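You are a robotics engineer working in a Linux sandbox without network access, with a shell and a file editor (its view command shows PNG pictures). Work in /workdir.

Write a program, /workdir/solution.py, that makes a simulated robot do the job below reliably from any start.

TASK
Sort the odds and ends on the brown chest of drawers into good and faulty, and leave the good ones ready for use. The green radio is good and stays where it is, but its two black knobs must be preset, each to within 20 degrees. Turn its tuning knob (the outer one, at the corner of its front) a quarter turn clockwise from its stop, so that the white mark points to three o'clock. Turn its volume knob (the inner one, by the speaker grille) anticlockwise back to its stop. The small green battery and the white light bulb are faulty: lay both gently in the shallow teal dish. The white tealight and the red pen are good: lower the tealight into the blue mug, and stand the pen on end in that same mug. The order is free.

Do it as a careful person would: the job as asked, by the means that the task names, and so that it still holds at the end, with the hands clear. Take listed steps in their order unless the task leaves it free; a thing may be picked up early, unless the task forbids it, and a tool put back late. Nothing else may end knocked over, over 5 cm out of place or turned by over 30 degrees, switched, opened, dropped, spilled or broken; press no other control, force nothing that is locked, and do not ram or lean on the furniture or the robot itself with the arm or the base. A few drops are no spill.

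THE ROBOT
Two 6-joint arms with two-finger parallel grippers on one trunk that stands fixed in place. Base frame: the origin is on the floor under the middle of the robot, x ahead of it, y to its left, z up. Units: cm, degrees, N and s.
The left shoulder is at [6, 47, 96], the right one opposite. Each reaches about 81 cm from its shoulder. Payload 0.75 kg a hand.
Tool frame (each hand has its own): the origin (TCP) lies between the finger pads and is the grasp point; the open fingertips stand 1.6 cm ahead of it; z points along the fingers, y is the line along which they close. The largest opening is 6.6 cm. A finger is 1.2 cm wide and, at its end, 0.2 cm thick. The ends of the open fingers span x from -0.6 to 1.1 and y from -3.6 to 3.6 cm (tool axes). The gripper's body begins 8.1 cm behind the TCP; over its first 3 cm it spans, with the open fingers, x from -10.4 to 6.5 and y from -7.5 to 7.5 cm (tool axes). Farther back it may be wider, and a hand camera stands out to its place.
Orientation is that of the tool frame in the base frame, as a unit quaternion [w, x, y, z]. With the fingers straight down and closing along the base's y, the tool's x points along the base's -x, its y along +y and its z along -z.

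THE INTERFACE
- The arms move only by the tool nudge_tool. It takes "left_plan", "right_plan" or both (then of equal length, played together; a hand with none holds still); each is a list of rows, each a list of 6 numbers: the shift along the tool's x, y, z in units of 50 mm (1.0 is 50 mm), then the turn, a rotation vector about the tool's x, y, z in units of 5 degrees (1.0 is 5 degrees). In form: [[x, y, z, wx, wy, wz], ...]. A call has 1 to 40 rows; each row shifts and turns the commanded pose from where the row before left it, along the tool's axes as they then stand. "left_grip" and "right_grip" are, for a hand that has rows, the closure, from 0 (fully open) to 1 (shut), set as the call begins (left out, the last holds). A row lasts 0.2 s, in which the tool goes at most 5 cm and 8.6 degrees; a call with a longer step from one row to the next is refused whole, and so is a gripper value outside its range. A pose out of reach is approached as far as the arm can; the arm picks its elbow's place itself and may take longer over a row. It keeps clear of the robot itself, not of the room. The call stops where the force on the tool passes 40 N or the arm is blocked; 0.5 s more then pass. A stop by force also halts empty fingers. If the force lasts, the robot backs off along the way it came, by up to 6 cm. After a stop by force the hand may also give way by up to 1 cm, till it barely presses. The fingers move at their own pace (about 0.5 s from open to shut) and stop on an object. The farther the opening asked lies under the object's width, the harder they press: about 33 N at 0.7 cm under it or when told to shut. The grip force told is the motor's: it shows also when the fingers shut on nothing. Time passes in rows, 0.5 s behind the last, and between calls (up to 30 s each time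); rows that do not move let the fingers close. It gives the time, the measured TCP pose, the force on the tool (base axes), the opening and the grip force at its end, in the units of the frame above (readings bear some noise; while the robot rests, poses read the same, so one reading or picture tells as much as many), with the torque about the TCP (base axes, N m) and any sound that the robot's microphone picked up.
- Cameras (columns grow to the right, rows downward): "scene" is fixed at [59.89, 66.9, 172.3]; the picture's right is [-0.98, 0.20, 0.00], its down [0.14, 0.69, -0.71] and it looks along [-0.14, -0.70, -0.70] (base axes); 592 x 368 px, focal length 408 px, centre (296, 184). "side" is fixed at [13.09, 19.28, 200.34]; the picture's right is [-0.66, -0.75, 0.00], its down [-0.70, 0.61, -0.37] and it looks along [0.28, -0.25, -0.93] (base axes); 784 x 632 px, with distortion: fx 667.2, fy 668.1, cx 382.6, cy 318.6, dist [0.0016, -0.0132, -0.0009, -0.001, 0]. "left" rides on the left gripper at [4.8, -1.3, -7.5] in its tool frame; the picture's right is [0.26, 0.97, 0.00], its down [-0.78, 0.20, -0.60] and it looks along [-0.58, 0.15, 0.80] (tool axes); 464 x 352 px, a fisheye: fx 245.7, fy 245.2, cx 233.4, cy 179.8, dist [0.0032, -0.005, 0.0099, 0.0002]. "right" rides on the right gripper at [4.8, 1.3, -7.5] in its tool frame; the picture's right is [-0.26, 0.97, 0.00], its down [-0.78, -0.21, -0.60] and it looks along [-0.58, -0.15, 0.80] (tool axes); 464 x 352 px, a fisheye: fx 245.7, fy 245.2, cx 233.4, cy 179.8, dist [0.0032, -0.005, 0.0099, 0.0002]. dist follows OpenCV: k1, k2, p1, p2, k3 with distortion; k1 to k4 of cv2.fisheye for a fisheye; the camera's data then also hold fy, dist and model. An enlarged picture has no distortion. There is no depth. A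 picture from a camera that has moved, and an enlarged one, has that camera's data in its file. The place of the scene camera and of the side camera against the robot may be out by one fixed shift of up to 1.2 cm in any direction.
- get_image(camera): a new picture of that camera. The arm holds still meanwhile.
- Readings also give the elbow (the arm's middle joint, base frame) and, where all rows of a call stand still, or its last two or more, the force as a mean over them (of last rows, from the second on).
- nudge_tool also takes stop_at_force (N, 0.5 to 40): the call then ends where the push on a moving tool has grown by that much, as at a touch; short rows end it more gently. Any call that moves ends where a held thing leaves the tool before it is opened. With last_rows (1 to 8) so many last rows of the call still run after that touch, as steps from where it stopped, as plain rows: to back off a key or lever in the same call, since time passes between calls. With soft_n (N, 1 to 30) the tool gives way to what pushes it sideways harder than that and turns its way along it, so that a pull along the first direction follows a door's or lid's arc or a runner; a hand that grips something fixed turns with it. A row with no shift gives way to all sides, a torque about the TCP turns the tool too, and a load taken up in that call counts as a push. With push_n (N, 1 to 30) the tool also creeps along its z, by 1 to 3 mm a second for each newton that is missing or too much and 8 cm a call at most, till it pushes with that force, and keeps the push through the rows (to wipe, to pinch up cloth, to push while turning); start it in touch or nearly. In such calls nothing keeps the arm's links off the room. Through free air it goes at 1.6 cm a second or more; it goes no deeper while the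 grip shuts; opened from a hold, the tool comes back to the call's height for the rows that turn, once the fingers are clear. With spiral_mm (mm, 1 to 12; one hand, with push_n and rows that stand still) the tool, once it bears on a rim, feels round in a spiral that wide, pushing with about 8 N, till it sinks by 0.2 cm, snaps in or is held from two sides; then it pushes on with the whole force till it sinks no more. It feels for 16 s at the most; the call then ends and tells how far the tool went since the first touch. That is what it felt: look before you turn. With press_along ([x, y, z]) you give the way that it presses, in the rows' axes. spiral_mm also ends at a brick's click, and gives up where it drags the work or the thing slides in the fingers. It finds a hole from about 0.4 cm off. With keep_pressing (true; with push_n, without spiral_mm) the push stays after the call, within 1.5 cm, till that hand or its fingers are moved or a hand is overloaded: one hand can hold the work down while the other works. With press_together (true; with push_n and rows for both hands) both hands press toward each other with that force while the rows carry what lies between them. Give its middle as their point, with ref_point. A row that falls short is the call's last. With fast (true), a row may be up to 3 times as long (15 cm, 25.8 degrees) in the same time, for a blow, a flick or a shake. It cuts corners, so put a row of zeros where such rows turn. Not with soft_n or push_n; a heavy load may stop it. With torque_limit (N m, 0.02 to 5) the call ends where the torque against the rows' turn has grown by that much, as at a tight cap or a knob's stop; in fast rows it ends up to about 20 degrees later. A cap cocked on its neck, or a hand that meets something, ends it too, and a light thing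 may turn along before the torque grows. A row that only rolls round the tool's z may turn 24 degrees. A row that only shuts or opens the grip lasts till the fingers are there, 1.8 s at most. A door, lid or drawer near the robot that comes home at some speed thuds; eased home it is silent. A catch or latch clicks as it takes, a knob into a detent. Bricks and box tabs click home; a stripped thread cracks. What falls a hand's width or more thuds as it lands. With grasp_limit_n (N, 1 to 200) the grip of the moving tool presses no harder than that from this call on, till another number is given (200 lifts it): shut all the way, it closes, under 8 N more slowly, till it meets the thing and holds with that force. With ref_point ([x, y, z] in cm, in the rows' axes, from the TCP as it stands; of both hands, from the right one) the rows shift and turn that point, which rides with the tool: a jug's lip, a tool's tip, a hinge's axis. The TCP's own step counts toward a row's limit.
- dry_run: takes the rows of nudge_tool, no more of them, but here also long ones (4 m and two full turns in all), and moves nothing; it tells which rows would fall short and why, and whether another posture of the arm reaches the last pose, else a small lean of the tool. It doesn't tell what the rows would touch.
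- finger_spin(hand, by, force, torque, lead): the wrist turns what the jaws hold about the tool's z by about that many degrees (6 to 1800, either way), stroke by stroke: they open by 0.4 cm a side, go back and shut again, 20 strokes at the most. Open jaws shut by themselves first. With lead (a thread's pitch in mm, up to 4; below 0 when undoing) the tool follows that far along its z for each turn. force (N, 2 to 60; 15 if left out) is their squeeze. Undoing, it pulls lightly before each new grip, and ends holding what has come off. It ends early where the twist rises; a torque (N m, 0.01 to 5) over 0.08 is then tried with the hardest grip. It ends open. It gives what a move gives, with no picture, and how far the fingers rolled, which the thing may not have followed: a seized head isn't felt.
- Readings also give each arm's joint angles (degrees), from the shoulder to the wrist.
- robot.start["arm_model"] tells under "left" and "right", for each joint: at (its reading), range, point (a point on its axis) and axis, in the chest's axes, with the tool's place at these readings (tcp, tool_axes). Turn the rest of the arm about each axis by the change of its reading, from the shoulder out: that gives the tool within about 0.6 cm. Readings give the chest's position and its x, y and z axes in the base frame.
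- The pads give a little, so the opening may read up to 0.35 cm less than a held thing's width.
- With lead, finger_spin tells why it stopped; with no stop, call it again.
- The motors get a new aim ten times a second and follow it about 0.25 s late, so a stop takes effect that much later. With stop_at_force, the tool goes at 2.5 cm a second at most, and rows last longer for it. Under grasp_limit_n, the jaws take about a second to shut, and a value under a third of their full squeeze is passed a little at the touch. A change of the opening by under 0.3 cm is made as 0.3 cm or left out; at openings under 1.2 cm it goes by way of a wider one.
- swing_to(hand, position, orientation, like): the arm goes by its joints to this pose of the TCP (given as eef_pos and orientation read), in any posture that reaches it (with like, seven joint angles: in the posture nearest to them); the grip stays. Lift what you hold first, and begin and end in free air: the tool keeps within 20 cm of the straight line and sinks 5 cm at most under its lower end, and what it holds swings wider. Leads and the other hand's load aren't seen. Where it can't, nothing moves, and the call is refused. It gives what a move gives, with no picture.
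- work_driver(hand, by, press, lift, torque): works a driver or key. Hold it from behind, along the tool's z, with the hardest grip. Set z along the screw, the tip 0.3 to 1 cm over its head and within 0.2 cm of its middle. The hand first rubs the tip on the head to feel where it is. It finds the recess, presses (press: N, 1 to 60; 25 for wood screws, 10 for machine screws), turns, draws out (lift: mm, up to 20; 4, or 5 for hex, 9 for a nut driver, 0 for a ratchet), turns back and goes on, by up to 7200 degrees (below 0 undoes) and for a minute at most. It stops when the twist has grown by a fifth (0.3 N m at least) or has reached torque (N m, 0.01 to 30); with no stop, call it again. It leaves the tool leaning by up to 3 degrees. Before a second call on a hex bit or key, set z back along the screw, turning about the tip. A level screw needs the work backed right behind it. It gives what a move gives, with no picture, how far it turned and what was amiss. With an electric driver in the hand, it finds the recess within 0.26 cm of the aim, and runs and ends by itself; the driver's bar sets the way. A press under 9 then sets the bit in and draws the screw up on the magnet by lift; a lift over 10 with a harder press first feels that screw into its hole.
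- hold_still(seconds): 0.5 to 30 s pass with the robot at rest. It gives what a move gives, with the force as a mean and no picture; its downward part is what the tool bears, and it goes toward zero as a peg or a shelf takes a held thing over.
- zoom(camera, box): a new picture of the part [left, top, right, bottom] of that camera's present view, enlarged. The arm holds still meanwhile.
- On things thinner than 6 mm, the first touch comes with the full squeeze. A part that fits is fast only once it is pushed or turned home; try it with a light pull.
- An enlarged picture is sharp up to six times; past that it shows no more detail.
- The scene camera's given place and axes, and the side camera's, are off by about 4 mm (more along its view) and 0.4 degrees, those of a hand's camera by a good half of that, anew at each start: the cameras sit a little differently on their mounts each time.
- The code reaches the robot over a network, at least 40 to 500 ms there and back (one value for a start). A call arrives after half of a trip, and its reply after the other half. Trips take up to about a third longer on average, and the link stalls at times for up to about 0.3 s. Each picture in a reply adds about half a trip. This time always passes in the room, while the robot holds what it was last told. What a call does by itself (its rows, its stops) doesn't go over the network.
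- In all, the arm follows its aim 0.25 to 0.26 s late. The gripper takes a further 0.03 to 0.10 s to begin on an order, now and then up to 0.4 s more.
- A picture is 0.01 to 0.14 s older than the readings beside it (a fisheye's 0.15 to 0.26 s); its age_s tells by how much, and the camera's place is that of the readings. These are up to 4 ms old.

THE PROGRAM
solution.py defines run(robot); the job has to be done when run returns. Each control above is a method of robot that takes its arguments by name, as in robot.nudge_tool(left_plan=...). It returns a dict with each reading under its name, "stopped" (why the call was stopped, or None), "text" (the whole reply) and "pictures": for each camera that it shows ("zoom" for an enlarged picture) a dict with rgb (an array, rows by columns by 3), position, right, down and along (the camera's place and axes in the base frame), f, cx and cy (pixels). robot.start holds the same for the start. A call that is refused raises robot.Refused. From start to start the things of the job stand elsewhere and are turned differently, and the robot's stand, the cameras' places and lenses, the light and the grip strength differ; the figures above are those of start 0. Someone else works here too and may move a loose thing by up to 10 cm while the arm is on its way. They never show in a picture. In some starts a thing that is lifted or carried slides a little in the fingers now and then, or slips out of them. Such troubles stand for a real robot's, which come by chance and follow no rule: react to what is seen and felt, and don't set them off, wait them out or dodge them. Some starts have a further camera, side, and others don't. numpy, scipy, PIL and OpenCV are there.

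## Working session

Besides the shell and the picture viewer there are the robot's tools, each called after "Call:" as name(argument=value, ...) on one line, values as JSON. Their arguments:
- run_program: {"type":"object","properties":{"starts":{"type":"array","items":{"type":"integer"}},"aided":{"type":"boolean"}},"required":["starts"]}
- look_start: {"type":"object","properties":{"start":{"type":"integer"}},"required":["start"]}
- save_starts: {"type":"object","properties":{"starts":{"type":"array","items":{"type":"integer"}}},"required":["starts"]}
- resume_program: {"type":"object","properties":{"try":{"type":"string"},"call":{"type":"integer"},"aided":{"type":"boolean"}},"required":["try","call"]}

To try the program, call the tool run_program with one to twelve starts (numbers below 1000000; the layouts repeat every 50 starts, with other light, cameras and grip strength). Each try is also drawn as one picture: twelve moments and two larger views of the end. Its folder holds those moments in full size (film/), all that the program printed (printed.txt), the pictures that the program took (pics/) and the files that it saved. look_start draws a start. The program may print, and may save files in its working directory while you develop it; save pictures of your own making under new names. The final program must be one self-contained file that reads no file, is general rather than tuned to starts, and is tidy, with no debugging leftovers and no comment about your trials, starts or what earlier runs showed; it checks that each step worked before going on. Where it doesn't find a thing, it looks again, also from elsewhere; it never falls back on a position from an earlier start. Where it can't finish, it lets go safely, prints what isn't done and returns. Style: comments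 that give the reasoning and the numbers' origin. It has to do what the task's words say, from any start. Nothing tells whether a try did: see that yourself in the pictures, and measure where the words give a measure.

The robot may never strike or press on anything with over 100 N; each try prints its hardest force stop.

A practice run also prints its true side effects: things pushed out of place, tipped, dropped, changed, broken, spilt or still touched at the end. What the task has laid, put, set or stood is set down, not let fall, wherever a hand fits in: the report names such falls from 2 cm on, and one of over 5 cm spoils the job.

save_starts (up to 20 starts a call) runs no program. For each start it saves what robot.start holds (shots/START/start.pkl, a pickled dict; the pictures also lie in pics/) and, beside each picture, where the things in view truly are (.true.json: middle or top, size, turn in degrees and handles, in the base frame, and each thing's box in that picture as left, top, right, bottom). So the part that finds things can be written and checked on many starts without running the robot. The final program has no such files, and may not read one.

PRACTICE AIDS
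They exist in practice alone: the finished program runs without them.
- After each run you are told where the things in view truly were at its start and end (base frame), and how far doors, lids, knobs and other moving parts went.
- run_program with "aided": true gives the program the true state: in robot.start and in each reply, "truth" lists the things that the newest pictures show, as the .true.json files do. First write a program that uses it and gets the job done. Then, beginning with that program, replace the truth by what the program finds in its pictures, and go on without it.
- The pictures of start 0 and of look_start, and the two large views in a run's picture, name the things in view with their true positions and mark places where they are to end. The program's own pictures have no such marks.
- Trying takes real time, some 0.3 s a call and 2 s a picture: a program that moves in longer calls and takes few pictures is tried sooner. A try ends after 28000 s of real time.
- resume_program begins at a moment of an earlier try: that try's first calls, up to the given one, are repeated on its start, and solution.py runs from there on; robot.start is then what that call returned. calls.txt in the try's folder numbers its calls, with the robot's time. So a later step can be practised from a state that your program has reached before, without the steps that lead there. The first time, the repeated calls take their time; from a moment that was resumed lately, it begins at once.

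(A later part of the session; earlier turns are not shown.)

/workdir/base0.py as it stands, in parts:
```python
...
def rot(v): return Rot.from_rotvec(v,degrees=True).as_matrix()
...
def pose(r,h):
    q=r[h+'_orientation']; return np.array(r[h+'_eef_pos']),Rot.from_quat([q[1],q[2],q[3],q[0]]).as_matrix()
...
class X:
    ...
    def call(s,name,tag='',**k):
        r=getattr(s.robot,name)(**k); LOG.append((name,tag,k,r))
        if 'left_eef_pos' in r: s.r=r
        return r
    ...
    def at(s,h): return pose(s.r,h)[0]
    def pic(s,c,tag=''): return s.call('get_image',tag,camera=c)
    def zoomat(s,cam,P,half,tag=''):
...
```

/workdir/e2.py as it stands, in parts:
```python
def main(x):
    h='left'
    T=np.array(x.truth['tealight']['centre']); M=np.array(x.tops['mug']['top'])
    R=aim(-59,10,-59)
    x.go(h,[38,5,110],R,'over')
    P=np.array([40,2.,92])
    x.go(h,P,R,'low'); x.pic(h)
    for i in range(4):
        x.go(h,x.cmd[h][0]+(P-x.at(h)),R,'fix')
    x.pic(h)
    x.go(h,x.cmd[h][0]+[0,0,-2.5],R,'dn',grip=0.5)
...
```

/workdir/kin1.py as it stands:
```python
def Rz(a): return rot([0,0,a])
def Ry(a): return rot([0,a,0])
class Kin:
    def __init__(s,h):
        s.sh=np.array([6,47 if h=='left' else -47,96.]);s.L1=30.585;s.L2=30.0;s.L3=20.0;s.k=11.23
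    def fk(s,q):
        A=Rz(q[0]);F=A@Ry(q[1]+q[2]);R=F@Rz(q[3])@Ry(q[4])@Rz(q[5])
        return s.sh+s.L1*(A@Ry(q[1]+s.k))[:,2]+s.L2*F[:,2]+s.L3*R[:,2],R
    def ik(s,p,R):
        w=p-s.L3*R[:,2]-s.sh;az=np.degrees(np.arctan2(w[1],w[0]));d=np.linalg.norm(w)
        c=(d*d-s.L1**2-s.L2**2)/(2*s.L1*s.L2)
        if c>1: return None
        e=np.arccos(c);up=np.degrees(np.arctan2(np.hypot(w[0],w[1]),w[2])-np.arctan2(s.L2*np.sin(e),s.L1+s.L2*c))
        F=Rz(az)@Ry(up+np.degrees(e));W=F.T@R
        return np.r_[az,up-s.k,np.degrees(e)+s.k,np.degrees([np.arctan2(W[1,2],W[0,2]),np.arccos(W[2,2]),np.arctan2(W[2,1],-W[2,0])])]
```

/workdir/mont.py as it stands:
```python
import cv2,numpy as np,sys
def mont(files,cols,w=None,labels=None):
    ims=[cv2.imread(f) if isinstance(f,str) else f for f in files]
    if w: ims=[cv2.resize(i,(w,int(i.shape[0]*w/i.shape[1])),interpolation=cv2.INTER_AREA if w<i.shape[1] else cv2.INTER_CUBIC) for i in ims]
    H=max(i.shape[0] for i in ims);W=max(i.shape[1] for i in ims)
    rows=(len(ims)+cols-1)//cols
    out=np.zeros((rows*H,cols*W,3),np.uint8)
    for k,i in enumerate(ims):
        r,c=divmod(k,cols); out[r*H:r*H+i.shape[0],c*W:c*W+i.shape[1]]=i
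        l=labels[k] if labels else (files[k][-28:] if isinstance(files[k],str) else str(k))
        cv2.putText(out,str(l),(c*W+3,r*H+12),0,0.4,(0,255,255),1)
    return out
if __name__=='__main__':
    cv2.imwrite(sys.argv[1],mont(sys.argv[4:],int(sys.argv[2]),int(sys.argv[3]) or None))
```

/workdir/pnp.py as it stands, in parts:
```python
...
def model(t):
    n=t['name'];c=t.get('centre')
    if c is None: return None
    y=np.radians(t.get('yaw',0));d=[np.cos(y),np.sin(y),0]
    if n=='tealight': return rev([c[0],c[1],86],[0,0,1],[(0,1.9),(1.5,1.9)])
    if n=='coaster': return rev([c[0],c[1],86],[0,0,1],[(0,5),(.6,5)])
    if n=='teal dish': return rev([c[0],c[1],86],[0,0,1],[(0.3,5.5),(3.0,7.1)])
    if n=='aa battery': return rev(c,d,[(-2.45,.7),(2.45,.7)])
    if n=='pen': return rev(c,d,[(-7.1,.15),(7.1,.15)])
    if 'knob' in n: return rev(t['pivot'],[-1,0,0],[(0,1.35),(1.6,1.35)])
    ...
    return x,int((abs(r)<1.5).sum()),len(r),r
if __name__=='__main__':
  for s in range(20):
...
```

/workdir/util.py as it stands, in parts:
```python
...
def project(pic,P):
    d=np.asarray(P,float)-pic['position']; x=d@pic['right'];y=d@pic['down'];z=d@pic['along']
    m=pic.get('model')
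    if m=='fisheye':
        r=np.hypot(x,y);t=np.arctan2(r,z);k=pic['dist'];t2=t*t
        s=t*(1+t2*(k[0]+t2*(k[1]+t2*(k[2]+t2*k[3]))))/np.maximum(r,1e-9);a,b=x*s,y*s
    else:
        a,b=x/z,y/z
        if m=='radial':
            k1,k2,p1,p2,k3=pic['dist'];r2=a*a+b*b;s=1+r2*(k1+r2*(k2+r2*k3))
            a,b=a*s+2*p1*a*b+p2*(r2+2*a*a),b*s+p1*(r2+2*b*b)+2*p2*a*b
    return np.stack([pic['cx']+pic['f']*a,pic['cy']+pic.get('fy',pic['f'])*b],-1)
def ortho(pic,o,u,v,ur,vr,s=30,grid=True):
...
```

```bash
cd /workdir; cat > t3.py <<'E'
from util import *
exec(open('base0.py').read());exec(open('kin1.py').read())
np.set_printoptions(suppress=True,linewidth=200,precision=2)
D=[]
for s in(1,4,7):
  L=pickle.load(open(f'runs/004_start{s}/log.pkl','rb'))
  for h in('left','right'):
    k=Kin(h);p,R=pose(L[0][3],h);qp=k.ik(p,R);E=[]
    for i,(n,tag,a,r) in enumerate(L):
        if h+'_plan' not in a: continue
        for row in a[h+'_plan']:
            p=p+R@np.array(row[:3])*5;R=R@rot(np.array(row[3:])*5)
        qm=k.ik(*pose(r,h));qc=k.ik(p,R)
        if qc is not None and tag=='small' and qm[2]>36: E.append(np.r_[qm-qp,qm-qc,qm,pose(r,h)[0]-k.sh])
        qp=qm
    E=np.array(E);D.append(E)
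    print(s,h,np.array(r[h+'_joint angles'])[[0,1,3,4,5,6]]-qm if 0 else '',end='')
    for j in range(6):
        for sg in(1,-1):
            m=E[:,j]*sg>0.4; print(' %5.2f(%.2f)'%(E[m,6+j].mean(),E[m,6+j].std()),end='')
        print(' |',end='')
    print()
D=np.concatenate(D)
for j in(1,2):
  for sg in(1,-1):
    m=D[:,j]*sg>0.4;r=np.hypot(D[m,18],D[m,19]);o=np.argsort(r)
    print(j,sg,np.polyfit(r-55,D[m,6+j],1),' '.join('%d:%.1f'%(a,b) for a,b in zip(r[o],D[m,6+j][o])))
E
python3 t3.py
```

```text
1 left  -0.04(0.21)  0.23(0.23) | -0.82(0.18)  1.65(0.28) | -0.57(0.23)  0.72(0.28) | -0.49(0.25) -0.04(0.33) | -0.25(0.28)  0.36(0.17) |  0.11(0.24)  0.40(0.18) |
1 right  -0.55(0.26) -0.18(0.37) | -0.87(0.12)  1.29(0.40) | -0.50(0.35)  0.64(0.22) |  0.22(0.48)  1.07(0.13) | -0.15(0.29)  0.55(0.12) | -0.34(0.39) -0.14(0.37) |
4 left   0.20(0.27)  0.35(0.18) | -0.94(0.14)  1.06(0.33) | -0.14(0.18)  0.91(0.00) | -0.51(0.41) -0.11(0.40) | -0.37(0.16)  0.38(0.15) |  0.01(0.44)  0.46(0.57) |
4 right  -0.28(0.23) -0.05(0.21) | -0.82(0.10)  1.24(0.43) | -0.25(0.23)  0.63(0.35) |  0.12(0.22)  0.36(0.30) | -0.46(0.10)  0.39(0.34) | -0.40(0.22)  0.03(0.40) |
7 left  -0.09(0.23)  0.33(0.16) | -0.76(0.30)  1.40(0.45) | -0.51(0.45)  0.80(0.38) | -0.42(0.27) -0.08(0.33) | -0.26(0.37)  0.33(0.19) | -0.37(0.22)  0.25(0.27) |
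7 right  -0.37(0.27) -0.11(0.27) | -0.80(0.21)  1.43(0.38) | -0.35(0.24)  0.47(0.32) |  0.11(0.10)  0.69(0.26) | -0.29(0.17)  0.52(0.31) | -0.51(0.31)  0.17(0.27) |
1 1 [ 0.01 -0.72] 28:-1.0 32:-0.9 33:-0.8 33:-0.9 33:-1.1 35:-1.1 36:-0.8 36:-0.8 37:-0.7 37:-0.9 40:-0.7 40:-1.0 41:-0.8 41:-0.9 43:-1.0 43:-0.9 43:-0.6 43:-0.8 44:-0.8 46:-1.0 46:-1.2 46:-1.0 47:-0.6 47:-1.0 47:-0.4 48:-0.8 48:-0.9 48:-0.8 49:-1.0 49:-1.0 49:-0.7 49:-0.6 50:-1.1 50:-0.9 55:-0.2 55:-0.7 55:-0.5 57:-1.0 57:-0.5
1 -1 [0.05 1.95] 27:0.8 28:0.4 32:0.7 34:1.0 35:0.7 35:0.8 35:1.2 37:1.0 37:1.1 37:1.3 38:1.0 38:0.5 38:1.0 39:1.5 39:1.2 40:0.8 40:1.1 41:1.0 41:1.1 41:0.8 41:1.7 42:1.4 42:1.4 42:1.6 43:1.3 44:1.4 44:2.1 45:1.4 46:1.3 46:1.5 47:1.4 48:1.8 48:1.8 48:1.4 48:1.6 49:1.8 49:1.8 49:2.2 49:1.8 50:1.4 51:1.6 51:2.0 53:1.7 55:1.6 55:2.1
2 1 [-0.01 -0.53] 27:-0.3 28:-0.2 28:-0.1 32:-0.1 32:-0.2 33:-0.4 33:-0.2 35:-0.2 35:-0.1 36:-0.6 36:-0.3 37:-0.6 37:0.0 37:-0.3 37:-0.2 38:0.1 39:-0.6 40:0.1 41:-0.3 42:-0.5 42:-0.3 42:-0.3 43:-0.9 44:-0.5 44:-0.3 44:-1.5 46:-0.3 47:-0.0 47:-0.1 48:-0.5 48:-0.8 48:-0.3 48:-0.0 49:-0.4 49:-0.7 50:0.0 51:-1.1 55:-0.1 55:-0.7
2 -1 [-0.01  0.56] 33:0.8 34:0.6 35:0.9 35:0.8 37:0.6 38:1.0 38:0.6 39:0.7 40:0.6 40:1.1 40:0.9 41:0.3 41:0.9 41:0.3 41:0.6 41:0.8 43:0.9 43:0.4 43:0.9 43:0.7 45:0.4 46:0.9 46:1.4 46:1.0 46:0.5 47:0.5 47:0.0 48:0.9 48:0.7 48:1.0 49:1.0 49:1.2 49:0.3 49:-0.1 49:-0.0 49:0.4 50:0.9 50:0.7 51:0.2 53:0.7 55:0.5 55:0.1 55:0.6 57:1.2 57:0.4
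```

```bash
cd /workdir; python3 mont.py v/a.png 4 464 $(for s in 1 4 7; do ls runs/004_start$s/pics/*left.png | sed -n '3p;14p'; ls runs/004_start$s/pics/*right.png | sed -n '4p;14p'; done)
```

```text
(no output)
```

View /workdir/v/a.png

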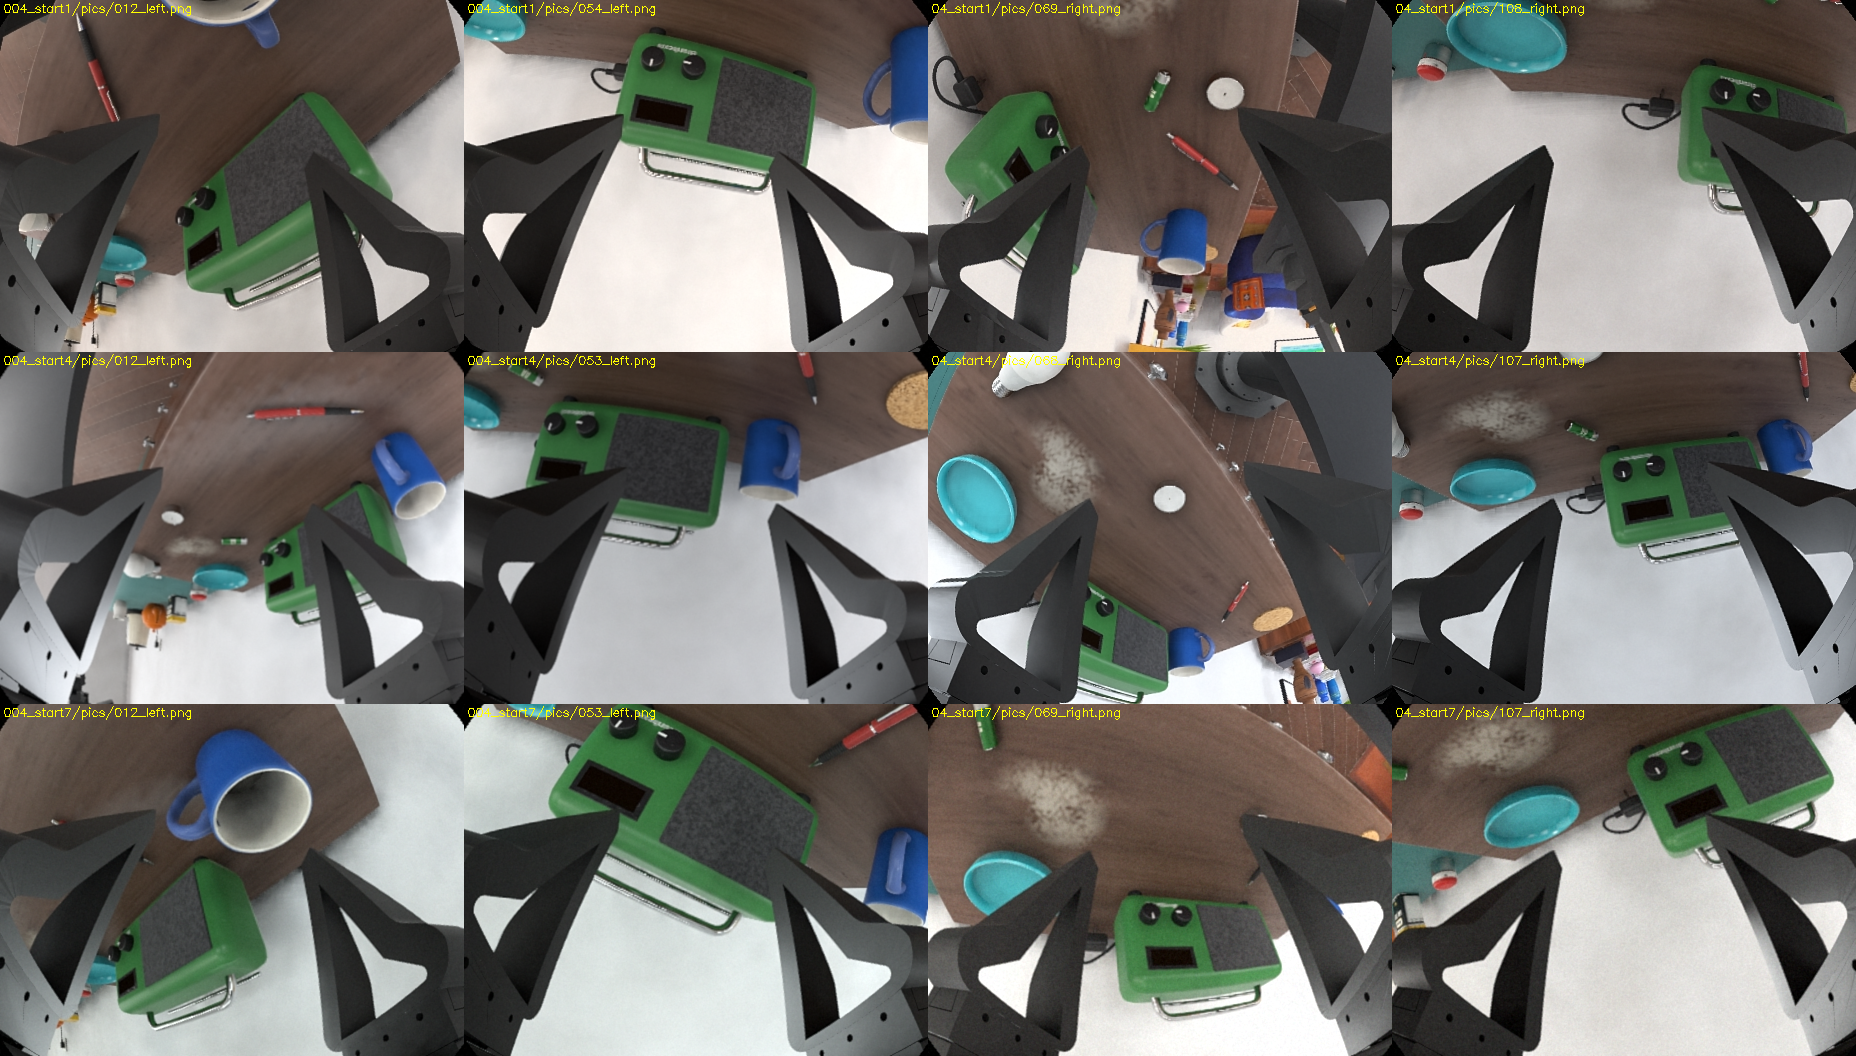

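```bash
cd /workdir; cat > t1.py <<'E'
from util import *
L=pickle.load(open('runs/002_start0/log.pkl','rb'))
Z=lambda i:L[i][3]['pictures']['zoom']
def d(a): a=np.radians(a);return np.array([np.cos(a),np.sin(a),0])
ims=[ortho(Z(11),[37.7,-42,88.9],d(-11),d(79),(-7,7),(-4,4),44),
ortho(Z(12),[37.7,-42,88.9],d(-11),np.cross(d(-11),Z(12)['along'])/np.linalg.norm(np.cross(d(-11),Z(12)['along'])),(-7,7),(-4,4),44),
ortho(Z(13),[41.9,11.9,86.5],d(121),d(211),(-9,9),(-4,4),34),
ortho(Z(26),[58.9,-12.9,91.6],[0,-1,0],[0,0,-1],(-10,6),(-12,6),36),
ortho(Z(10),[58.9,-12.9,91.6],[0,-1,0],[0,0,-1],(-10,6),(-12,6),36),
ortho(Z(19+0) if 0 else Z(16),[48,-8.8,86.7],d(43),d(133),(-4,4),(-3,3),60)]
cv2.imwrite('v/a.png',np.vstack([mont(ims[:3],3)[:,:1848],np.pad(mont(ims[3:],3),((0,0),(0,120),(0,0)))[:,:1848]]))
E
python3 t1.py
```

```text
(no output)
```

View /workdir/v/a.png

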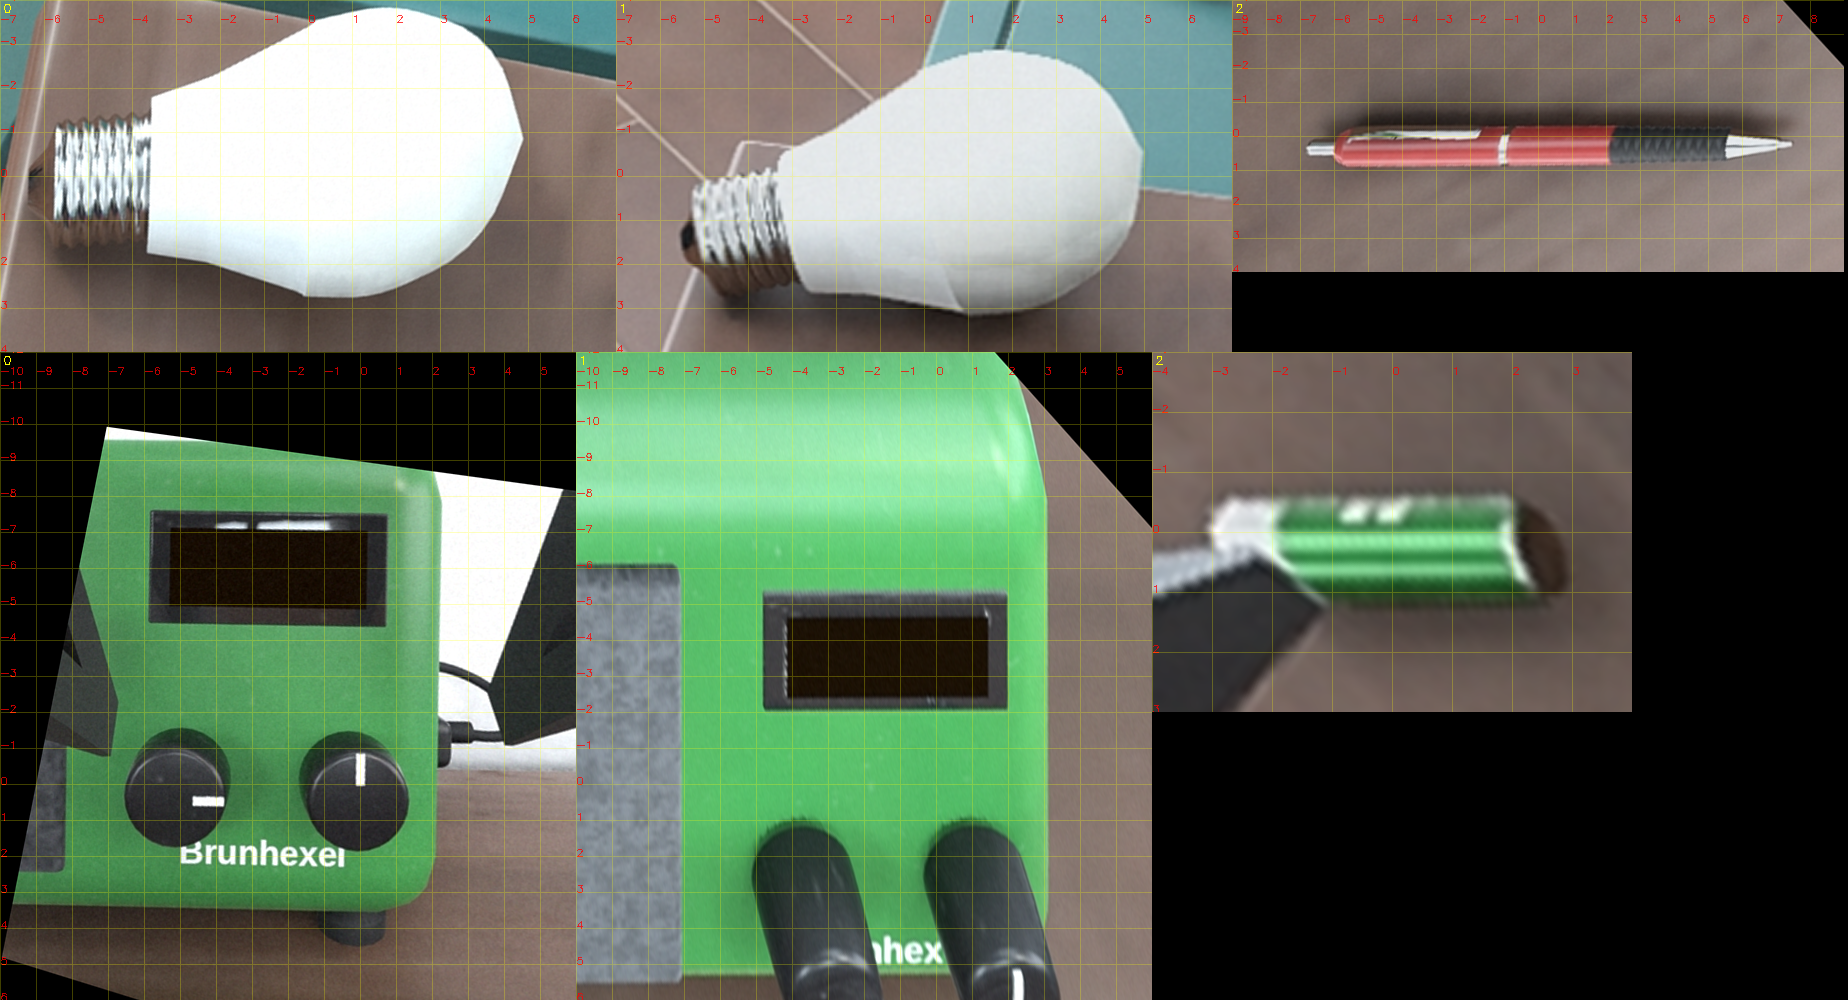

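```bash
cd /workdir; mkdir -p src; cat > src/a_head.py <<'E'
import cv2
import numpy as np
from scipy.spatial.transform import Rotation

UP = np.array([0.0, 0.0, 1.0])
DOWN = np.diag([-1.0, 1.0, -1.0])   # tool axes with the fingers straight down
TABLE = 86.0                        # height of the chest's top


def rot(vector):
    """Rotation matrix of a rotation vector in degrees."""
    return Rotation.from_rotvec(vector, degrees=True).as_matrix()


def rotvec(matrix):
    return Rotation.from_matrix(matrix).as_rotvec(degrees=True)


def rot_z(angle):
    c, s = np.cos(np.radians(angle)), np.sin(np.radians(angle))
    return np.array([[c, -s, 0], [s, c, 0], [0, 0, 1]])


def rot_y(angle):
    c, s = np.cos(np.radians(angle)), np.sin(np.radians(angle))
    return np.array([[c, 0, s], [0, 1, 0], [-s, 0, c]])


def heading(angle):
    return rot_z(angle)[:, 0]


def bearing(vector):
    return np.degrees(np.arctan2(vector[1], vector[0]))


def wrap(angle):
    return (angle + 180.0) % 360.0 - 180.0


def unit(vector):
    return vector / np.linalg.norm(vector)


def lathe(axis, profile, centre=(0, 0, 0), count=48):
    """Points on a solid of revolution; profile lists (place along the axis, radius)."""
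    axis = unit(np.array(axis, float))
    u = unit(np.cross(axis, [0.1, 0.9, 0.4]))
    a = np.linspace(0, 2 * np.pi, count, endpoint=False)[:, None]
    ring = np.cos(a) * u + np.sin(a) * np.cross(axis, u)
    return np.concatenate([centre + axis * s + ring * r for s, r in profile])


def block(xs, ys, zs):
    return np.array([[x, y, z] for x in xs for y in ys for z in zs], float)

E
cat > fit0.py <<'E'
exec(open('src/a_head.py').read())
def finger_parts(width):
    out=[]
    for s in(1,-1):
        pts=[]
        for z,x0,x1,yi,yo in((1.6,-.4,.8,0,.2),(-3.9,-2.6,2.6,.3,2.6),(-8,-2.8,2.8,.3,2.7)):
            pts.append(block((x0,x1),(s*(width/2+yi),s*(width/2+yo)),(z,)))
        out.append(np.concatenate(pts))
    return out
class View:
    def __init__(s,pic,hand=None):
        s.rgb=np.asarray(pic['rgb'],np.float32);s.pos=np.array(pic['position'],float)
        s.axes=np.array([pic['right'],pic['down'],pic['along']],float)
        s.f=np.array([pic['f'],pic.get('fy',pic['f'])]);s.c=np.array([pic['cx'],pic['cy']])
        s.model=pic.get('model');s.dist=pic.get('dist');s.maps={}
        s.seen=np.ones(s.rgb.shape[:2],np.float32)
        if s.model=='fisheye':
            v,u=np.indices(s.seen.shape);s.seen[np.hypot(u-s.c[0],v-s.c[1])>250]=0
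        if hand:
            p,R,w=hand
            for part in finger_parts(w):
                uv=s.project(s.outline(part@R.T+p,120))
                cv2.fillPoly(s.seen,[np.int32(np.clip(uv,-3000,3000))],0);cv2.polylines(s.seen,[np.int32(np.clip(uv,-3000,3000))],True,0,12)
    def project(s,P):
        x,y,z=np.moveaxis((P-s.pos)@s.axes.T,-1,0)
        if s.model=='fisheye':
            r=np.hypot(x,y)+1e-9;t=np.arctan2(r,z);k=t*np.polyval([*s.dist[::-1],1],t*t)/r;a,b=x*k,y*k
        else:
            z=np.maximum(z,1e-3);a,b=x/z,y/z
            if s.model=='radial':
                k1,k2,p1,p2,k3=s.dist;r2=np.minimum(a*a+b*b,1);k=np.polyval([k3,k2,k1,1],r2)
                a,b=a*k+2*p1*a*b+p2*(r2+2*a*a),b*k+p1*(r2+2*b*b)+2*p2*a*b
        return np.stack([a,b],-1)*s.f+s.c
    def outline(s,P,n):
        d=P-s.pos;w=unit((d/np.linalg.norm(d,axis=1)[:,None]).mean(0));u=unit(np.cross(w,[.3,.5,.1]));dep=np.maximum(d@w,.1)
        xy=np.stack([d@u,d@np.cross(w,u)],1)/dep[:,None]
        i=cv2.convexHull(np.float32(xy*1000),returnPoints=False)[:,0];i=np.r_[i,i[0]]
        run=np.r_[0,np.cumsum(np.linalg.norm(np.diff(xy[i],axis=0),axis=1))];t=(np.arange(n)+.5)/n*run[-1]
        return np.stack([np.interp(t,run,P[i,k]) for k in range(3)],1)
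    def tone(s,n):
        if n not in s.maps:
            r,g,b=cv2.split(cv2.GaussianBlur(s.rgb,(0,0),.6))
            s.maps[n]={'white':lambda:np.minimum(np.minimum(r,g),b)*.6,'green':lambda:g-(r+b)/2,'black':lambda:(r+b)/2-g,'teal':lambda:((g+b)/2-r)*.6,'blue':lambda:(b-r)*.6,'red':lambda:(r-g)*.7,'cork':lambda:r*.6}[n]()
        return s.maps[n]
def sample(im,uv,border=cv2.BORDER_CONSTANT):
    uv=np.float32(np.clip(uv,-9,9999));return cv2.remap(im,uv[...,0],uv[...,1],cv2.INTER_LINEAR,borderMode=border)
def edges(v,P,tone,reach):
    uv=v.project(P);t=np.roll(uv,-1,0)-np.roll(uv,1,0);n=np.stack([t[:,1],-t[:,0]],1);n/=np.linalg.norm(n,axis=1)[:,None]+1e-9
    if ((uv-uv.mean(0))*n).sum()<0:n=-n
    k=int(reach*2)+6;o=np.arange(-k,k+1)*.5;line=uv[:,None]+o[:,None]*n[:,None]
    g=np.exp(-np.arange(1,6)**2/12.)*np.arange(1,6);g/=g.sum()
    step=cv2.filter2D(sample(v.tone(tone),line,cv2.BORDER_REPLICATE),-1,np.float32([np.r_[g[::-1],0,-g]]))
    ok=cv2.erode(sample(v.seen,line),np.ones((1,9)))>.99
    sc=(step*ok*np.exp(-.5*(o/reach)**2))[:,6:-6];j=sc.argmax(1)+6;i=np.arange(len(j))
    a,b,c=step[i,j-1],step[i,j],step[i,j+1]
    off=o[j]+.5*np.clip((a-c)/np.minimum(2*(a-2*b+c),-1e-6),-.5,.5)
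    vis=ok[:,k];w=np.clip((b-4)/10,0,1)*vis*(b>=a)*(b>=c)*ok[i,j]
    return uv+off[:,None]*n,n,w,vis
def fit(v,parts,p,R,sig,reaches,draw=None):
    p0,R0=p.copy(),R.copy();sig=np.array(sig,float)
    for reach in reaches:
        B=[];T=[];N=[];W=[];V=[];I=[]
        for k,(pts,tone,n) in enumerate(parts):
            P=v.outline(pts@R.T+p,n);t,nn,w,vis=edges(v,P,tone,reach);B.append((P-p)@R);T.append(t);N.append(nn);W.append(w);V.append(vis);I.append(np.full(n,k))
        B,T,N,W,V,I=map(np.concatenate,(B,T,N,W,V,I))
        for it in range(3):
            X=B@R.T;uv=v.project(X+p);e=((T-uv)*N).sum(1)
            G=np.stack([((v.project(X+p+d*.01)-uv)*N).sum(1)/.01 for d in np.eye(3)],1);J=np.hstack([G,np.radians(np.cross(X,G))])
            w=W/(1+(e/max(.7,reach/(2+it*2)))**2)**2/1.5**2
            H=J.T@(J*w[:,None])+np.diag(sig**-2);x=np.linalg.solve(H,J.T@(w*e)-np.r_[p-p0,rotvec(R@R0.T)]/sig**2)
            p=p+x[:3];R=rot(x[3:])@R
    good=(W>.3)&(abs(e)<1.3)
    return p,R,dict(H=H,good=good,vis=V,uv=uv,T=T,e=e,W=W,I=I,B=B,N=N)
def show(v,r,k=2):
    im=cv2.resize(np.uint8(v.rgb[...,::-1]*(0.6+.4*v.seen[...,None])),None,fx=k,fy=k,interpolation=cv2.INTER_CUBIC)
    for u,g,s in zip(r['uv'],r['good'],r['vis']):
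        if s: cv2.circle(im,tuple(np.int32((u+.5)*k)),1,(0,255,255) if g else (255,0,255),-1)
    return im
E
cat > t4.py <<'E'
from util import pose,mont,pickle
exec(open('fit0.py').read());exec(open('kin1.py').read().replace('def Rz','Rz=rot_z;Ry=rot_y\ndef Rz_').replace('def Ry','def Ry_'))
np.set_printoptions(suppress=True,linewidth=200,precision=1)
tl=np.radians(13);BAX=np.array([np.cos(tl),0,np.sin(tl)])
def world(th):
    o=[];N=[]
    def add(n,pts,tone,cnt):o.append((pts,tone,cnt));N.append(n)
    for n,t in th.items():
        c=np.array(t.get('centre',t.get('top')));b=np.r_[c[:2],86];Y=rot_z(t.get('yaw',0))
        if n=='tealight':add(n,lathe(UP,[(1.5,1.9)],b),'white',30)
        if n=='coaster':add(n,lathe(UP,[(0,5),(.6,5)],b),'cork',50)
        if n=='teal dish':add(n,lathe(UP,[(0.2,5.8),(1.5,6.8),(3.0,7.1)],b),'teal',60)
        if n=='mugtop':add(n,lathe(UP,[(9.5,3.7)],b),'white',40)
        if n=='pen':add(n,lathe([1,0,0],[(-6.3,.4),(-5.8,.5),(1.8,.5)])@Y.T+c,'red',30)
        if n=='light bulb':add(n,lathe(BAX,[(-5.1,1.6)]+[(2.9*np.sin(a),2.9*np.cos(a)) for a in np.linspace(-.5,1.5,12)],(2.35,0,0))@Y.T+c,'white',40)
        if 'knob' in n:add(n,lathe([-1,0,0],[(0,1.3),(1.6,1.25)],t['pivot']),'black',30)
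        if 'tuning' in n:
            add('disp',block((0,),(-.85,5.55),(4.2,7.3))+t['pivot'],'black',40)
    return o,N
if __name__=='__main__':
  import sys
  OUT={}
  for s in(1,4,7):
    L=pickle.load(open(f'runs/004_start{s}/log.pkl','rb'));th={}
    for l in L:
        for t in l[3].get('truth',[]): th[t['name']+('top' if 'top' in t else '')]=t
    Wd,names=world(th);ims=[]
    for h in('left','right'):
        last=None;prev=None
        for n,tag,a,r in L:
            if 'left_eef_pos' in r:last=r
            if n=='get_image' and a['camera']==h:
                p,R=pose(last,h);v=View(r['pictures'][h],(p,R,6.6));parts=[(x-p,t,c) for x,t,c in Wd];best=None
                rng=np.random.default_rng(0)
                for k in range(7):
                    R0=rot(rng.normal(0,2.5,3)) if k else np.eye(3)
                    if k==1 and prev is not None:R0=prev
                    a_,B,inf=fit(v,parts,p,R0,[1,1,1,4,4,4],[20,14,10,7,5,3,2,2])
                    if best is None or inf['good'].sum()>best[2]['good'].sum():best=(a_,B,inf)
                a_,B,inf=best;prev=B
                dp=B.T@(p-a_);dr=-rotvec(B);q=Kin(h).ik(p,R);sd=np.sqrt(np.diag(np.linalg.inv(inf['H'])))
                print(s,h,'q',q.round(),'dp',dp,'dr tool',R.T@dr,'sd',sd[:3].max().round(2),sd[3:].max().round(1),inf['good'].sum(),inf['vis'].sum())
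                OUT.setdefault((s,h),[]).append((p,R,q,dp,dr,inf['H'],inf['good'].sum()/inf['vis'].sum()))
                ims.append(show(v,inf,1))
    cv2.imwrite(f'v/s{s}.png',mont(ims[::3][:8],4))
  pickle.dump(OUT,open('poseerr.pkl','wb'))
E
python3 t4.py
```

```text
1 left q [-23.   5.  84.   4.  84.   5.] dp [-0.  -0.1 -1.1] dr tool [0.9 0.8 2.1] sd 0.26 1.4 42 55
1 left q [-39.   9.  84.   7.  75.  22.] dp [-0.3  0.3 -0. ] dr tool [-0.7 -0.8  1.7] sd 0.12 0.3 82 155
1 left q [-37.   3.  94.  -6.  62. -34.] dp [-0.   0.2 -0.7] dr tool [ 0.7 -0.8  3. ] sd 0.11 0.6 61 95
1 left q [-29. -14. 109.   2.  76.   9.] dp [-0.1 -0.5 -0.1] dr tool [-0.2 -0.4  1.9] sd 0.14 0.5 96 157
1 left q [-47.  10.  83.   0.  76.  49.] dp [ 0.1  0.3 -0.1] dr tool [-0.4 -0.5  2.1] sd 0.14 0.3 104 167
1 left q [-28.   7.  92. -12.  63. -35.] dp [-0.2  0.  -0.4] dr tool [ 0.8 -0.6  2.9] sd 0.11 0.6 41 102
1 left q [-25.  -5.  95.   2.  71. -25.] dp [-0.4 -0.5 -0.3] dr tool [ 0.2 -1.6  2.1] sd 0.12 0.4 61 99
1 left q [-54.  17.  64.  -3.  83.  35.] dp [-0.1  0.1 -0.2] dr tool [-0.3 -0.8  1.8] sd 0.17 0.4 125 211
1 left q [-50.  15.  66.   1.  90.  -3.] dp [ 0.2  0.2 -0.1] dr tool [ 1.3 -0.2  2.8] sd 0.19 0.4 114 210
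1 left q [-36.  10.  85.  -1.  83. -15.] dp [-0.   0.1 -0.6] dr tool [ 1.3 -1.2  3. ] sd 0.05 0.3 90 154
1 left q [-40.  24.  61.  -2.  88. -30.] dp [-0.7  0.7 -0.5] dr tool [ 1.3 -2.1  3.5] sd 0.12 0.5 51 97
1 left q [-71.  29.  69.  56.  70. -79.] dp [ 0.2  0.5 -0.4] dr tool [1.5 1.  2. ] sd 0.42 1.6 85 125
1 left q [-73.  19.  88.  60.  70. -97.] dp [ 0.2 -0.  -0.2] dr tool [0.6 0.8 2.1] sd 0.27 0.6 77 134
1 left q [-68.  29.  66.  51.  75. -84.] dp [ 0.1  0.5 -0.3] dr tool [ 1.7 -0.3  2.3] sd 0.48 1.8 70 109
1 right q [ 20. -13. 110.   3.  65.  34.] dp [0.4 0.5 0.1] dr tool [-2.6 -1.6 -0.1] sd 0.57 2.7 33 49
1 right q [ 21. -11. 101.  -2.  82. -45.] dp [ 0.5  0.6 -0.4] dr tool [ 0.7 -3.7 -1.2] sd 0.38 0.8 102 160
1 right q [ 53.  24.  61.  -2.  82. -48.] dp [-0.4  0.8  0.3] dr tool [ 1.3 -3.6 -1. ] sd 0.23 0.7 67 185
1 right q [ 28.  -0.  99.   1.  81. -45.] dp [ 0.3  0.9 -0.3] dr tool [ 0.8 -3.7 -1.6] sd 0.27 0.6 111 219
1 right q [ 15. -11. 102.   9.  75. -22.] dp [0.4 0.4 0. ] dr tool [-0.5 -3.4 -1.4] sd 0.25 0.4 83 115
1 right q [33.  3. 85. -2. 78. 49.] dp [-0.1  0.3 -0.4] dr tool [-4.3 -1.9 -1.2] sd 0.29 0.9 84 132
1 right q [ 40.   4.  94. -10.  63.  50.] dp [ 0.1  0.5 -0. ] dr tool [-3.9 -1.2 -0.6] sd 0.24 0.9 86 131
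1 right q [ 35.  -9. 105.  -1.  72.  10.] dp [0.1 0.7 0.1] dr tool [-2.3 -3.2 -0.6] sd 0.17 0.4 76 119
1 right q [ 24.  -7. 104.  -3.  72.   0.] dp [0.4 0.8 0.1] dr tool [-1.3 -2.6 -1.8] sd 0.36 1.1 50 62
1 right q [ 27. -11. 102.   0.  89.  42.] dp [ 0.3  0.3 -0.1] dr tool [-3.7 -1.3 -2.4] sd 0.81 2.1 22 30
1 right q [24.  5. 85. -1. 88.  7.] dp [ 0.3  0.6 -0.4] dr tool [-1.6 -3.1 -1.9] sd 0.48 1.5 41 59
1 right q [ 71.  26.  70. -48.  76.  92.] dp [-0.4  0.8 -0.1] dr tool [-2.5  2.  -0.3] sd 0.21 0.6 103 152
1 right q [ 67.  20.  83. -53.  71.  66.] dp [-0.5  0.5  0.1] dr tool [-4.7  0.6 -0.3] sd 0.25 0.9 54 81
1 right q [ 72.  17.  82. -49.  69.  71.] dp [-0.5  1.  -0. ] dr tool [-3.1  0.4 -0.1] sd 0.3 0.8 94 148
4 left q [-24.   5.  80.  -3.  84. -38.] dp [-0.2 -0.2  0.2] dr tool [-1.2 -0.2  0.5] sd 0.54 1.4 61 92
4 left q [-43.  -4.  97.  -6.  67.  30.] dp [-0.   0.1 -0.3] dr tool [-1.   0.1  0.4] sd 0.17 0.3 140 284
4 left q [-44.  -6. 103.   9.  68. -29.] dp [-0.5 -0.3  0. ] dr tool [-1.  -0.7  1. ] sd 0.2 0.7 84 131
4 left q [-52.  25.  56.  -1.  97.  47.] dp [-0.   0.1 -0.3] dr tool [-0.9  0.2  0.3] sd 0.49 1.4 73 101
4 left q [-40.   1.  93. -10.  68.  49.] dp [-0.2  0.1 -0. ] dr tool [-0.8  0.9  1.1] sd 0.22 0.4 100 184
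4 left q [-21. -20. 117.  -7.  69. -20.] dp [-0.1 -0.1  0.3] dr tool [-0.5  0.3  1.3] sd 0.28 0.7 61 85
4 left q [-28.  -6.  99.  -3.  82. -44.] dp [-0.2  0.1  0.1] dr tool [0.1 0.1 1. ] sd 0.5 1.6 67 79
4 left q [-22. -13. 114. -15.  63.   3.] dp [-0.4 -0.1  0.2] dr tool [-1.3  0.3  0.5] sd 0.2 0.6 88 141
4 left q [-49.  -5.  95.  -4.  66. -41.] dp [-0.2 -0.2 -0.1] dr tool [-0.9 -0.2  0.7] sd 0.16 0.4 110 217
4 left q [-41.   7.  82.   3.  71.  -1.] dp [-0.3 -0.3 -0. ] dr tool [-1.3  0.   0.7] sd 0.17 0.4 106 149
4 left q [-18.  -5.  97.   5.  68. -11.] dp [-0.3  0.2 -0.3] dr tool [ 0.2 -1.   0.6] sd 0.78 2.2 24 26
4 left q [-72.  16.  88.  57.  70. -87.] dp [-0.1 -0.3 -0.1] dr tool [-0.1 -0.4  0.7] sd 0.32 0.9 85 167
4 left q [-64.  15.  90.  52.  62. -84.] dp [-0.2 -0.5  0.1] dr tool [-0.3 -0.4  1. ] sd 0.27 1.0 71 134
4 left q [-68.  26.  76.  61.  66. -92.] dp [-0.3 -0.4 -0.4] dr tool [-0.1 -0.6  1.2] sd 0.21 0.7 90 161
4 right q [48.  7. 90.  2. 73. -6.] dp [-0.2 -0.1 -0. ] dr tool [-0.7 -1.7  1. ] sd 0.14 0.3 96 175
4 right q [ 48.  18.  62.  -4.  90. -27.] dp [-0.3  0.1 -0.4] dr tool [-0.  -2.   1.1] sd 0.2 0.5 99 164
4 right q [ 45.   7.  82.  -0.  90. -20.] dp [-0.   0.3 -0.2] dr tool [-0.2 -2.   0.1] sd 0.13 0.3 126 239
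4 right q [ 25. -13. 110.  -2.  78. -48.] dp [-0.   0.5 -0.2] dr tool [ 0.6 -1.9  0.5] sd 0.16 0.3 175 302
4 right q [31. 19. 70.  0. 90. 25.] dp [-0.3 -0.4 -0.2] dr tool [-2.  -1.1 -0.2] sd 0.27 0.8 65 94
4 right q [32. -3. 97. -9. 70. 12.] dp [ 0.  -0.1  0. ] dr tool [-1.5 -1.1  0.8] sd 0.27 0.7 75 99
4 right q [49. 25. 52. -2. 98. 37.] dp [-0.4 -0.1 -0.3] dr tool [-1.2 -0.8  0.2] sd 0.13 0.3 133 200
4 right q [ 41.  -9. 107.  -7.  60.   1.] dp [-0.1  0.2  0.1] dr tool [-1.1 -1.1  1.1] sd 0.12 0.3 106 190
4 right q [38. -0. 92. -7. 77. 15.] dp [-0.5  0.2 -0.2] dr tool [-0.6 -1.1  0.5] sd 0.16 0.4 98 151
4 right q [16. -5. 98.  3. 72. -8.] dp [-0.1 -0.  -0.1] dr tool [-0.7 -1.8  0.4] sd 0.23 0.5 75 110
4 right q [ 39.  -9. 107.   5.  62. -53.] dp [-0.   0.   0.1] dr tool [ 0.9 -1.6  1.3] sd 0.15 0.3 110 185
4 right q [ 72.  14.  87. -46.  74.  76.] dp [-0.6 -0.2 -0.5] dr tool [-1.3  0.8  0.5] sd 0.1 0.2 127 211
4 right q [ 66.   8.  97. -46.  56.  75.] dp [-0.5  0.2 -0.2] dr tool [-0.8  0.5  1.3] sd 0.18 0.5 108 195
4 right q [ 63.  16.  85. -47.  56.  80.] dp [-0.6 -0.1 -0.5] dr tool [-0.9  0.4  1. ] sd 0.28 0.8 104 197
7 left q [-50.  13.  74.   1.  76. -45.] dp [ 0.2  0.3 -0.4] dr tool [-2.4 -2.4 -0.8] sd 0.25 0.8 94 150
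7 left q [-29.  -3. 101.   9.  63.  28.] dp [ 1.  -0.1 -0.4] dr tool [-0.8  0.6 -0.2] sd 0.19 0.9 70 121
7 left q [-48.   8.  84.   3.  69. -37.] dp [ 0.5  0.4 -0.3] dr tool [-2.8 -2.7  0.5] sd 0.18 0.7 65 116
7 left q [-44.  22.  56.  -0. 102.   0.] dp [ 0.4 -0.2 -0.5] dr tool [-3.3 -0.7 -3.2] sd 0.16 0.4 132 227
7 left q [-47.   9.  77.   2.  82. -39.] dp [ 0.1 -0.3 -0.4] dr tool [-3.8 -2.5 -0.3] sd 0.43 1.2 78 103
7 left q [-31.  -8. 108.   3.  56. -40.] dp [ 0.9  0.2 -0.1] dr tool [-1.7  0.7 -0. ] sd 0.1 0.4 81 129
7 left q [-48.  15.  74.   4.  77. -49.] dp [ 0.3  0.3 -0.6] dr tool [-2.6 -3.  -1. ] sd 0.41 1.5 62 95
7 left q [-51.  11.  73.   3.  86. -46.] dp [ 0.4 -0.5 -0.5] dr tool [-3.2 -4.2 -1.9] sd 0.4 1.1 82 110
7 left q [-25.   2.  90.  -1.  86.  -9.] dp [ 1.2 -0.  -0.2] dr tool [-2.6  1.5 -1.2] sd 0.12 0.4 86 124
7 left q [-19.   1.  95.  -4.  78.  21.] dp [ 0.9 -0.1 -0.3] dr tool [-2.6  3.1 -1.7] sd 0.25 1.1 57 61
7 left q [-43.  14.  75.  -1.  86.  49.] dp [ 0.4 -0.1 -0.4] dr tool [-2.7  2.3 -2.4] sd 0.19 0.3 107 196
7 left q [-72.  18.  84.  56.  75. -79.] dp [-0.1 -0.8  0.4] dr tool [-0.2 -3.7 -0.2] sd 0.29 1.0 87 161
7 left q [-59.  19.  84.  46.  55. -93.] dp [ 0.2 -0.5  0.1] dr tool [ 0.4 -2.   0.8] sd 0.16 0.7 69 118
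7 left q [-62.  20.  79.  44.  61. -67.] dp [ 0.1 -0.5  0.1] dr tool [-1.1 -3.9 -0.2] sd 0.18 0.9 80 147
7 right q [ 43.  29.  54.   0.  96. -40.] dp [ 0.4 -0.4 -0.2] dr tool [ 5.1  4.1 -2. ] sd 0.11 0.4 150 270
7 right q [45. -8. 99. -4. 75. 37.] dp [ 0.7  0.4 -0.2] dr tool [ 5.3 -2.8 -5.8] sd 0.21 0.4 95 149
7 right q [50.  8. 87.  7. 67. 19.] dp [ 0.9  0.1 -0.2] dr tool [ 5.8  0.8 -4.5] sd 0.49 1.6 79 121
7 right q [33.  6. 82.  0. 90. 19.] dp [ 0.6  0.1 -0.2] dr tool [ 5.4 -1.1 -3.6] sd 0.48 1.2 52 82
7 right q [ 45.  13.  77.   1.  78. -38.] dp [ 0.5 -0.1 -0.3] dr tool [ 4.7  4.2 -4.1] sd 0.17 0.4 127 258
7 right q [ 43. -10. 100.  -6.  68. -11.] dp [ 0.9  0.4 -0.2] dr tool [ 4.   2.  -7.3] sd 0.43 0.8 91 165
7 right q [52. 15. 68.  0. 78. 31.] dp [ 0.3  0.1 -0.5] dr tool [ 5.9 -2.7 -5.4] sd 0.28 0.7 144 230
7 right q [20. 12. 77.  1. 91. -6.] dp [ 0.   0.5 -0.4] dr tool [ 7.6  0.  -4.5] sd 0.87 2.9 28 35
7 right q [33. 17. 65.  2. 94. 28.] dp [ 0.7  0.2 -0.4] dr tool [ 7.4 -1.7 -3.4] sd 0.46 1.2 44 67
7 right q [ 45.   6.  90.  -2.  81. -35.] dp [ 1.   0.1 -0.2] dr tool [ 5.   3.9 -3.8] sd 0.19 0.5 120 213
7 right q [ 29.   7.  82.   3.  78. -40.] dp [-0.1  0.2 -1.1] dr tool [ 5.3  3.8 -5.1] sd 0.25 0.8 107 193
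7 right q [ 70.   8.  94. -46.  63.  87.] dp [-0.1  1.   0.3] dr tool [-0.3 -5.8 -6.7] sd 0.25 0.7 97 163
7 right q [ 67.  11.  92. -46.  61. 100.] dp [-0.2  1.5  0.4] dr tool [-1.  -5.7 -6.7] sd 0.26 0.8 82 144
7 right q [ 60.  20.  84. -60.  54. 101.] dp [-0.3  1.8  0.5] dr tool [-0.8 -3.8 -7. ] sd 0.23 0.8 69 100
```

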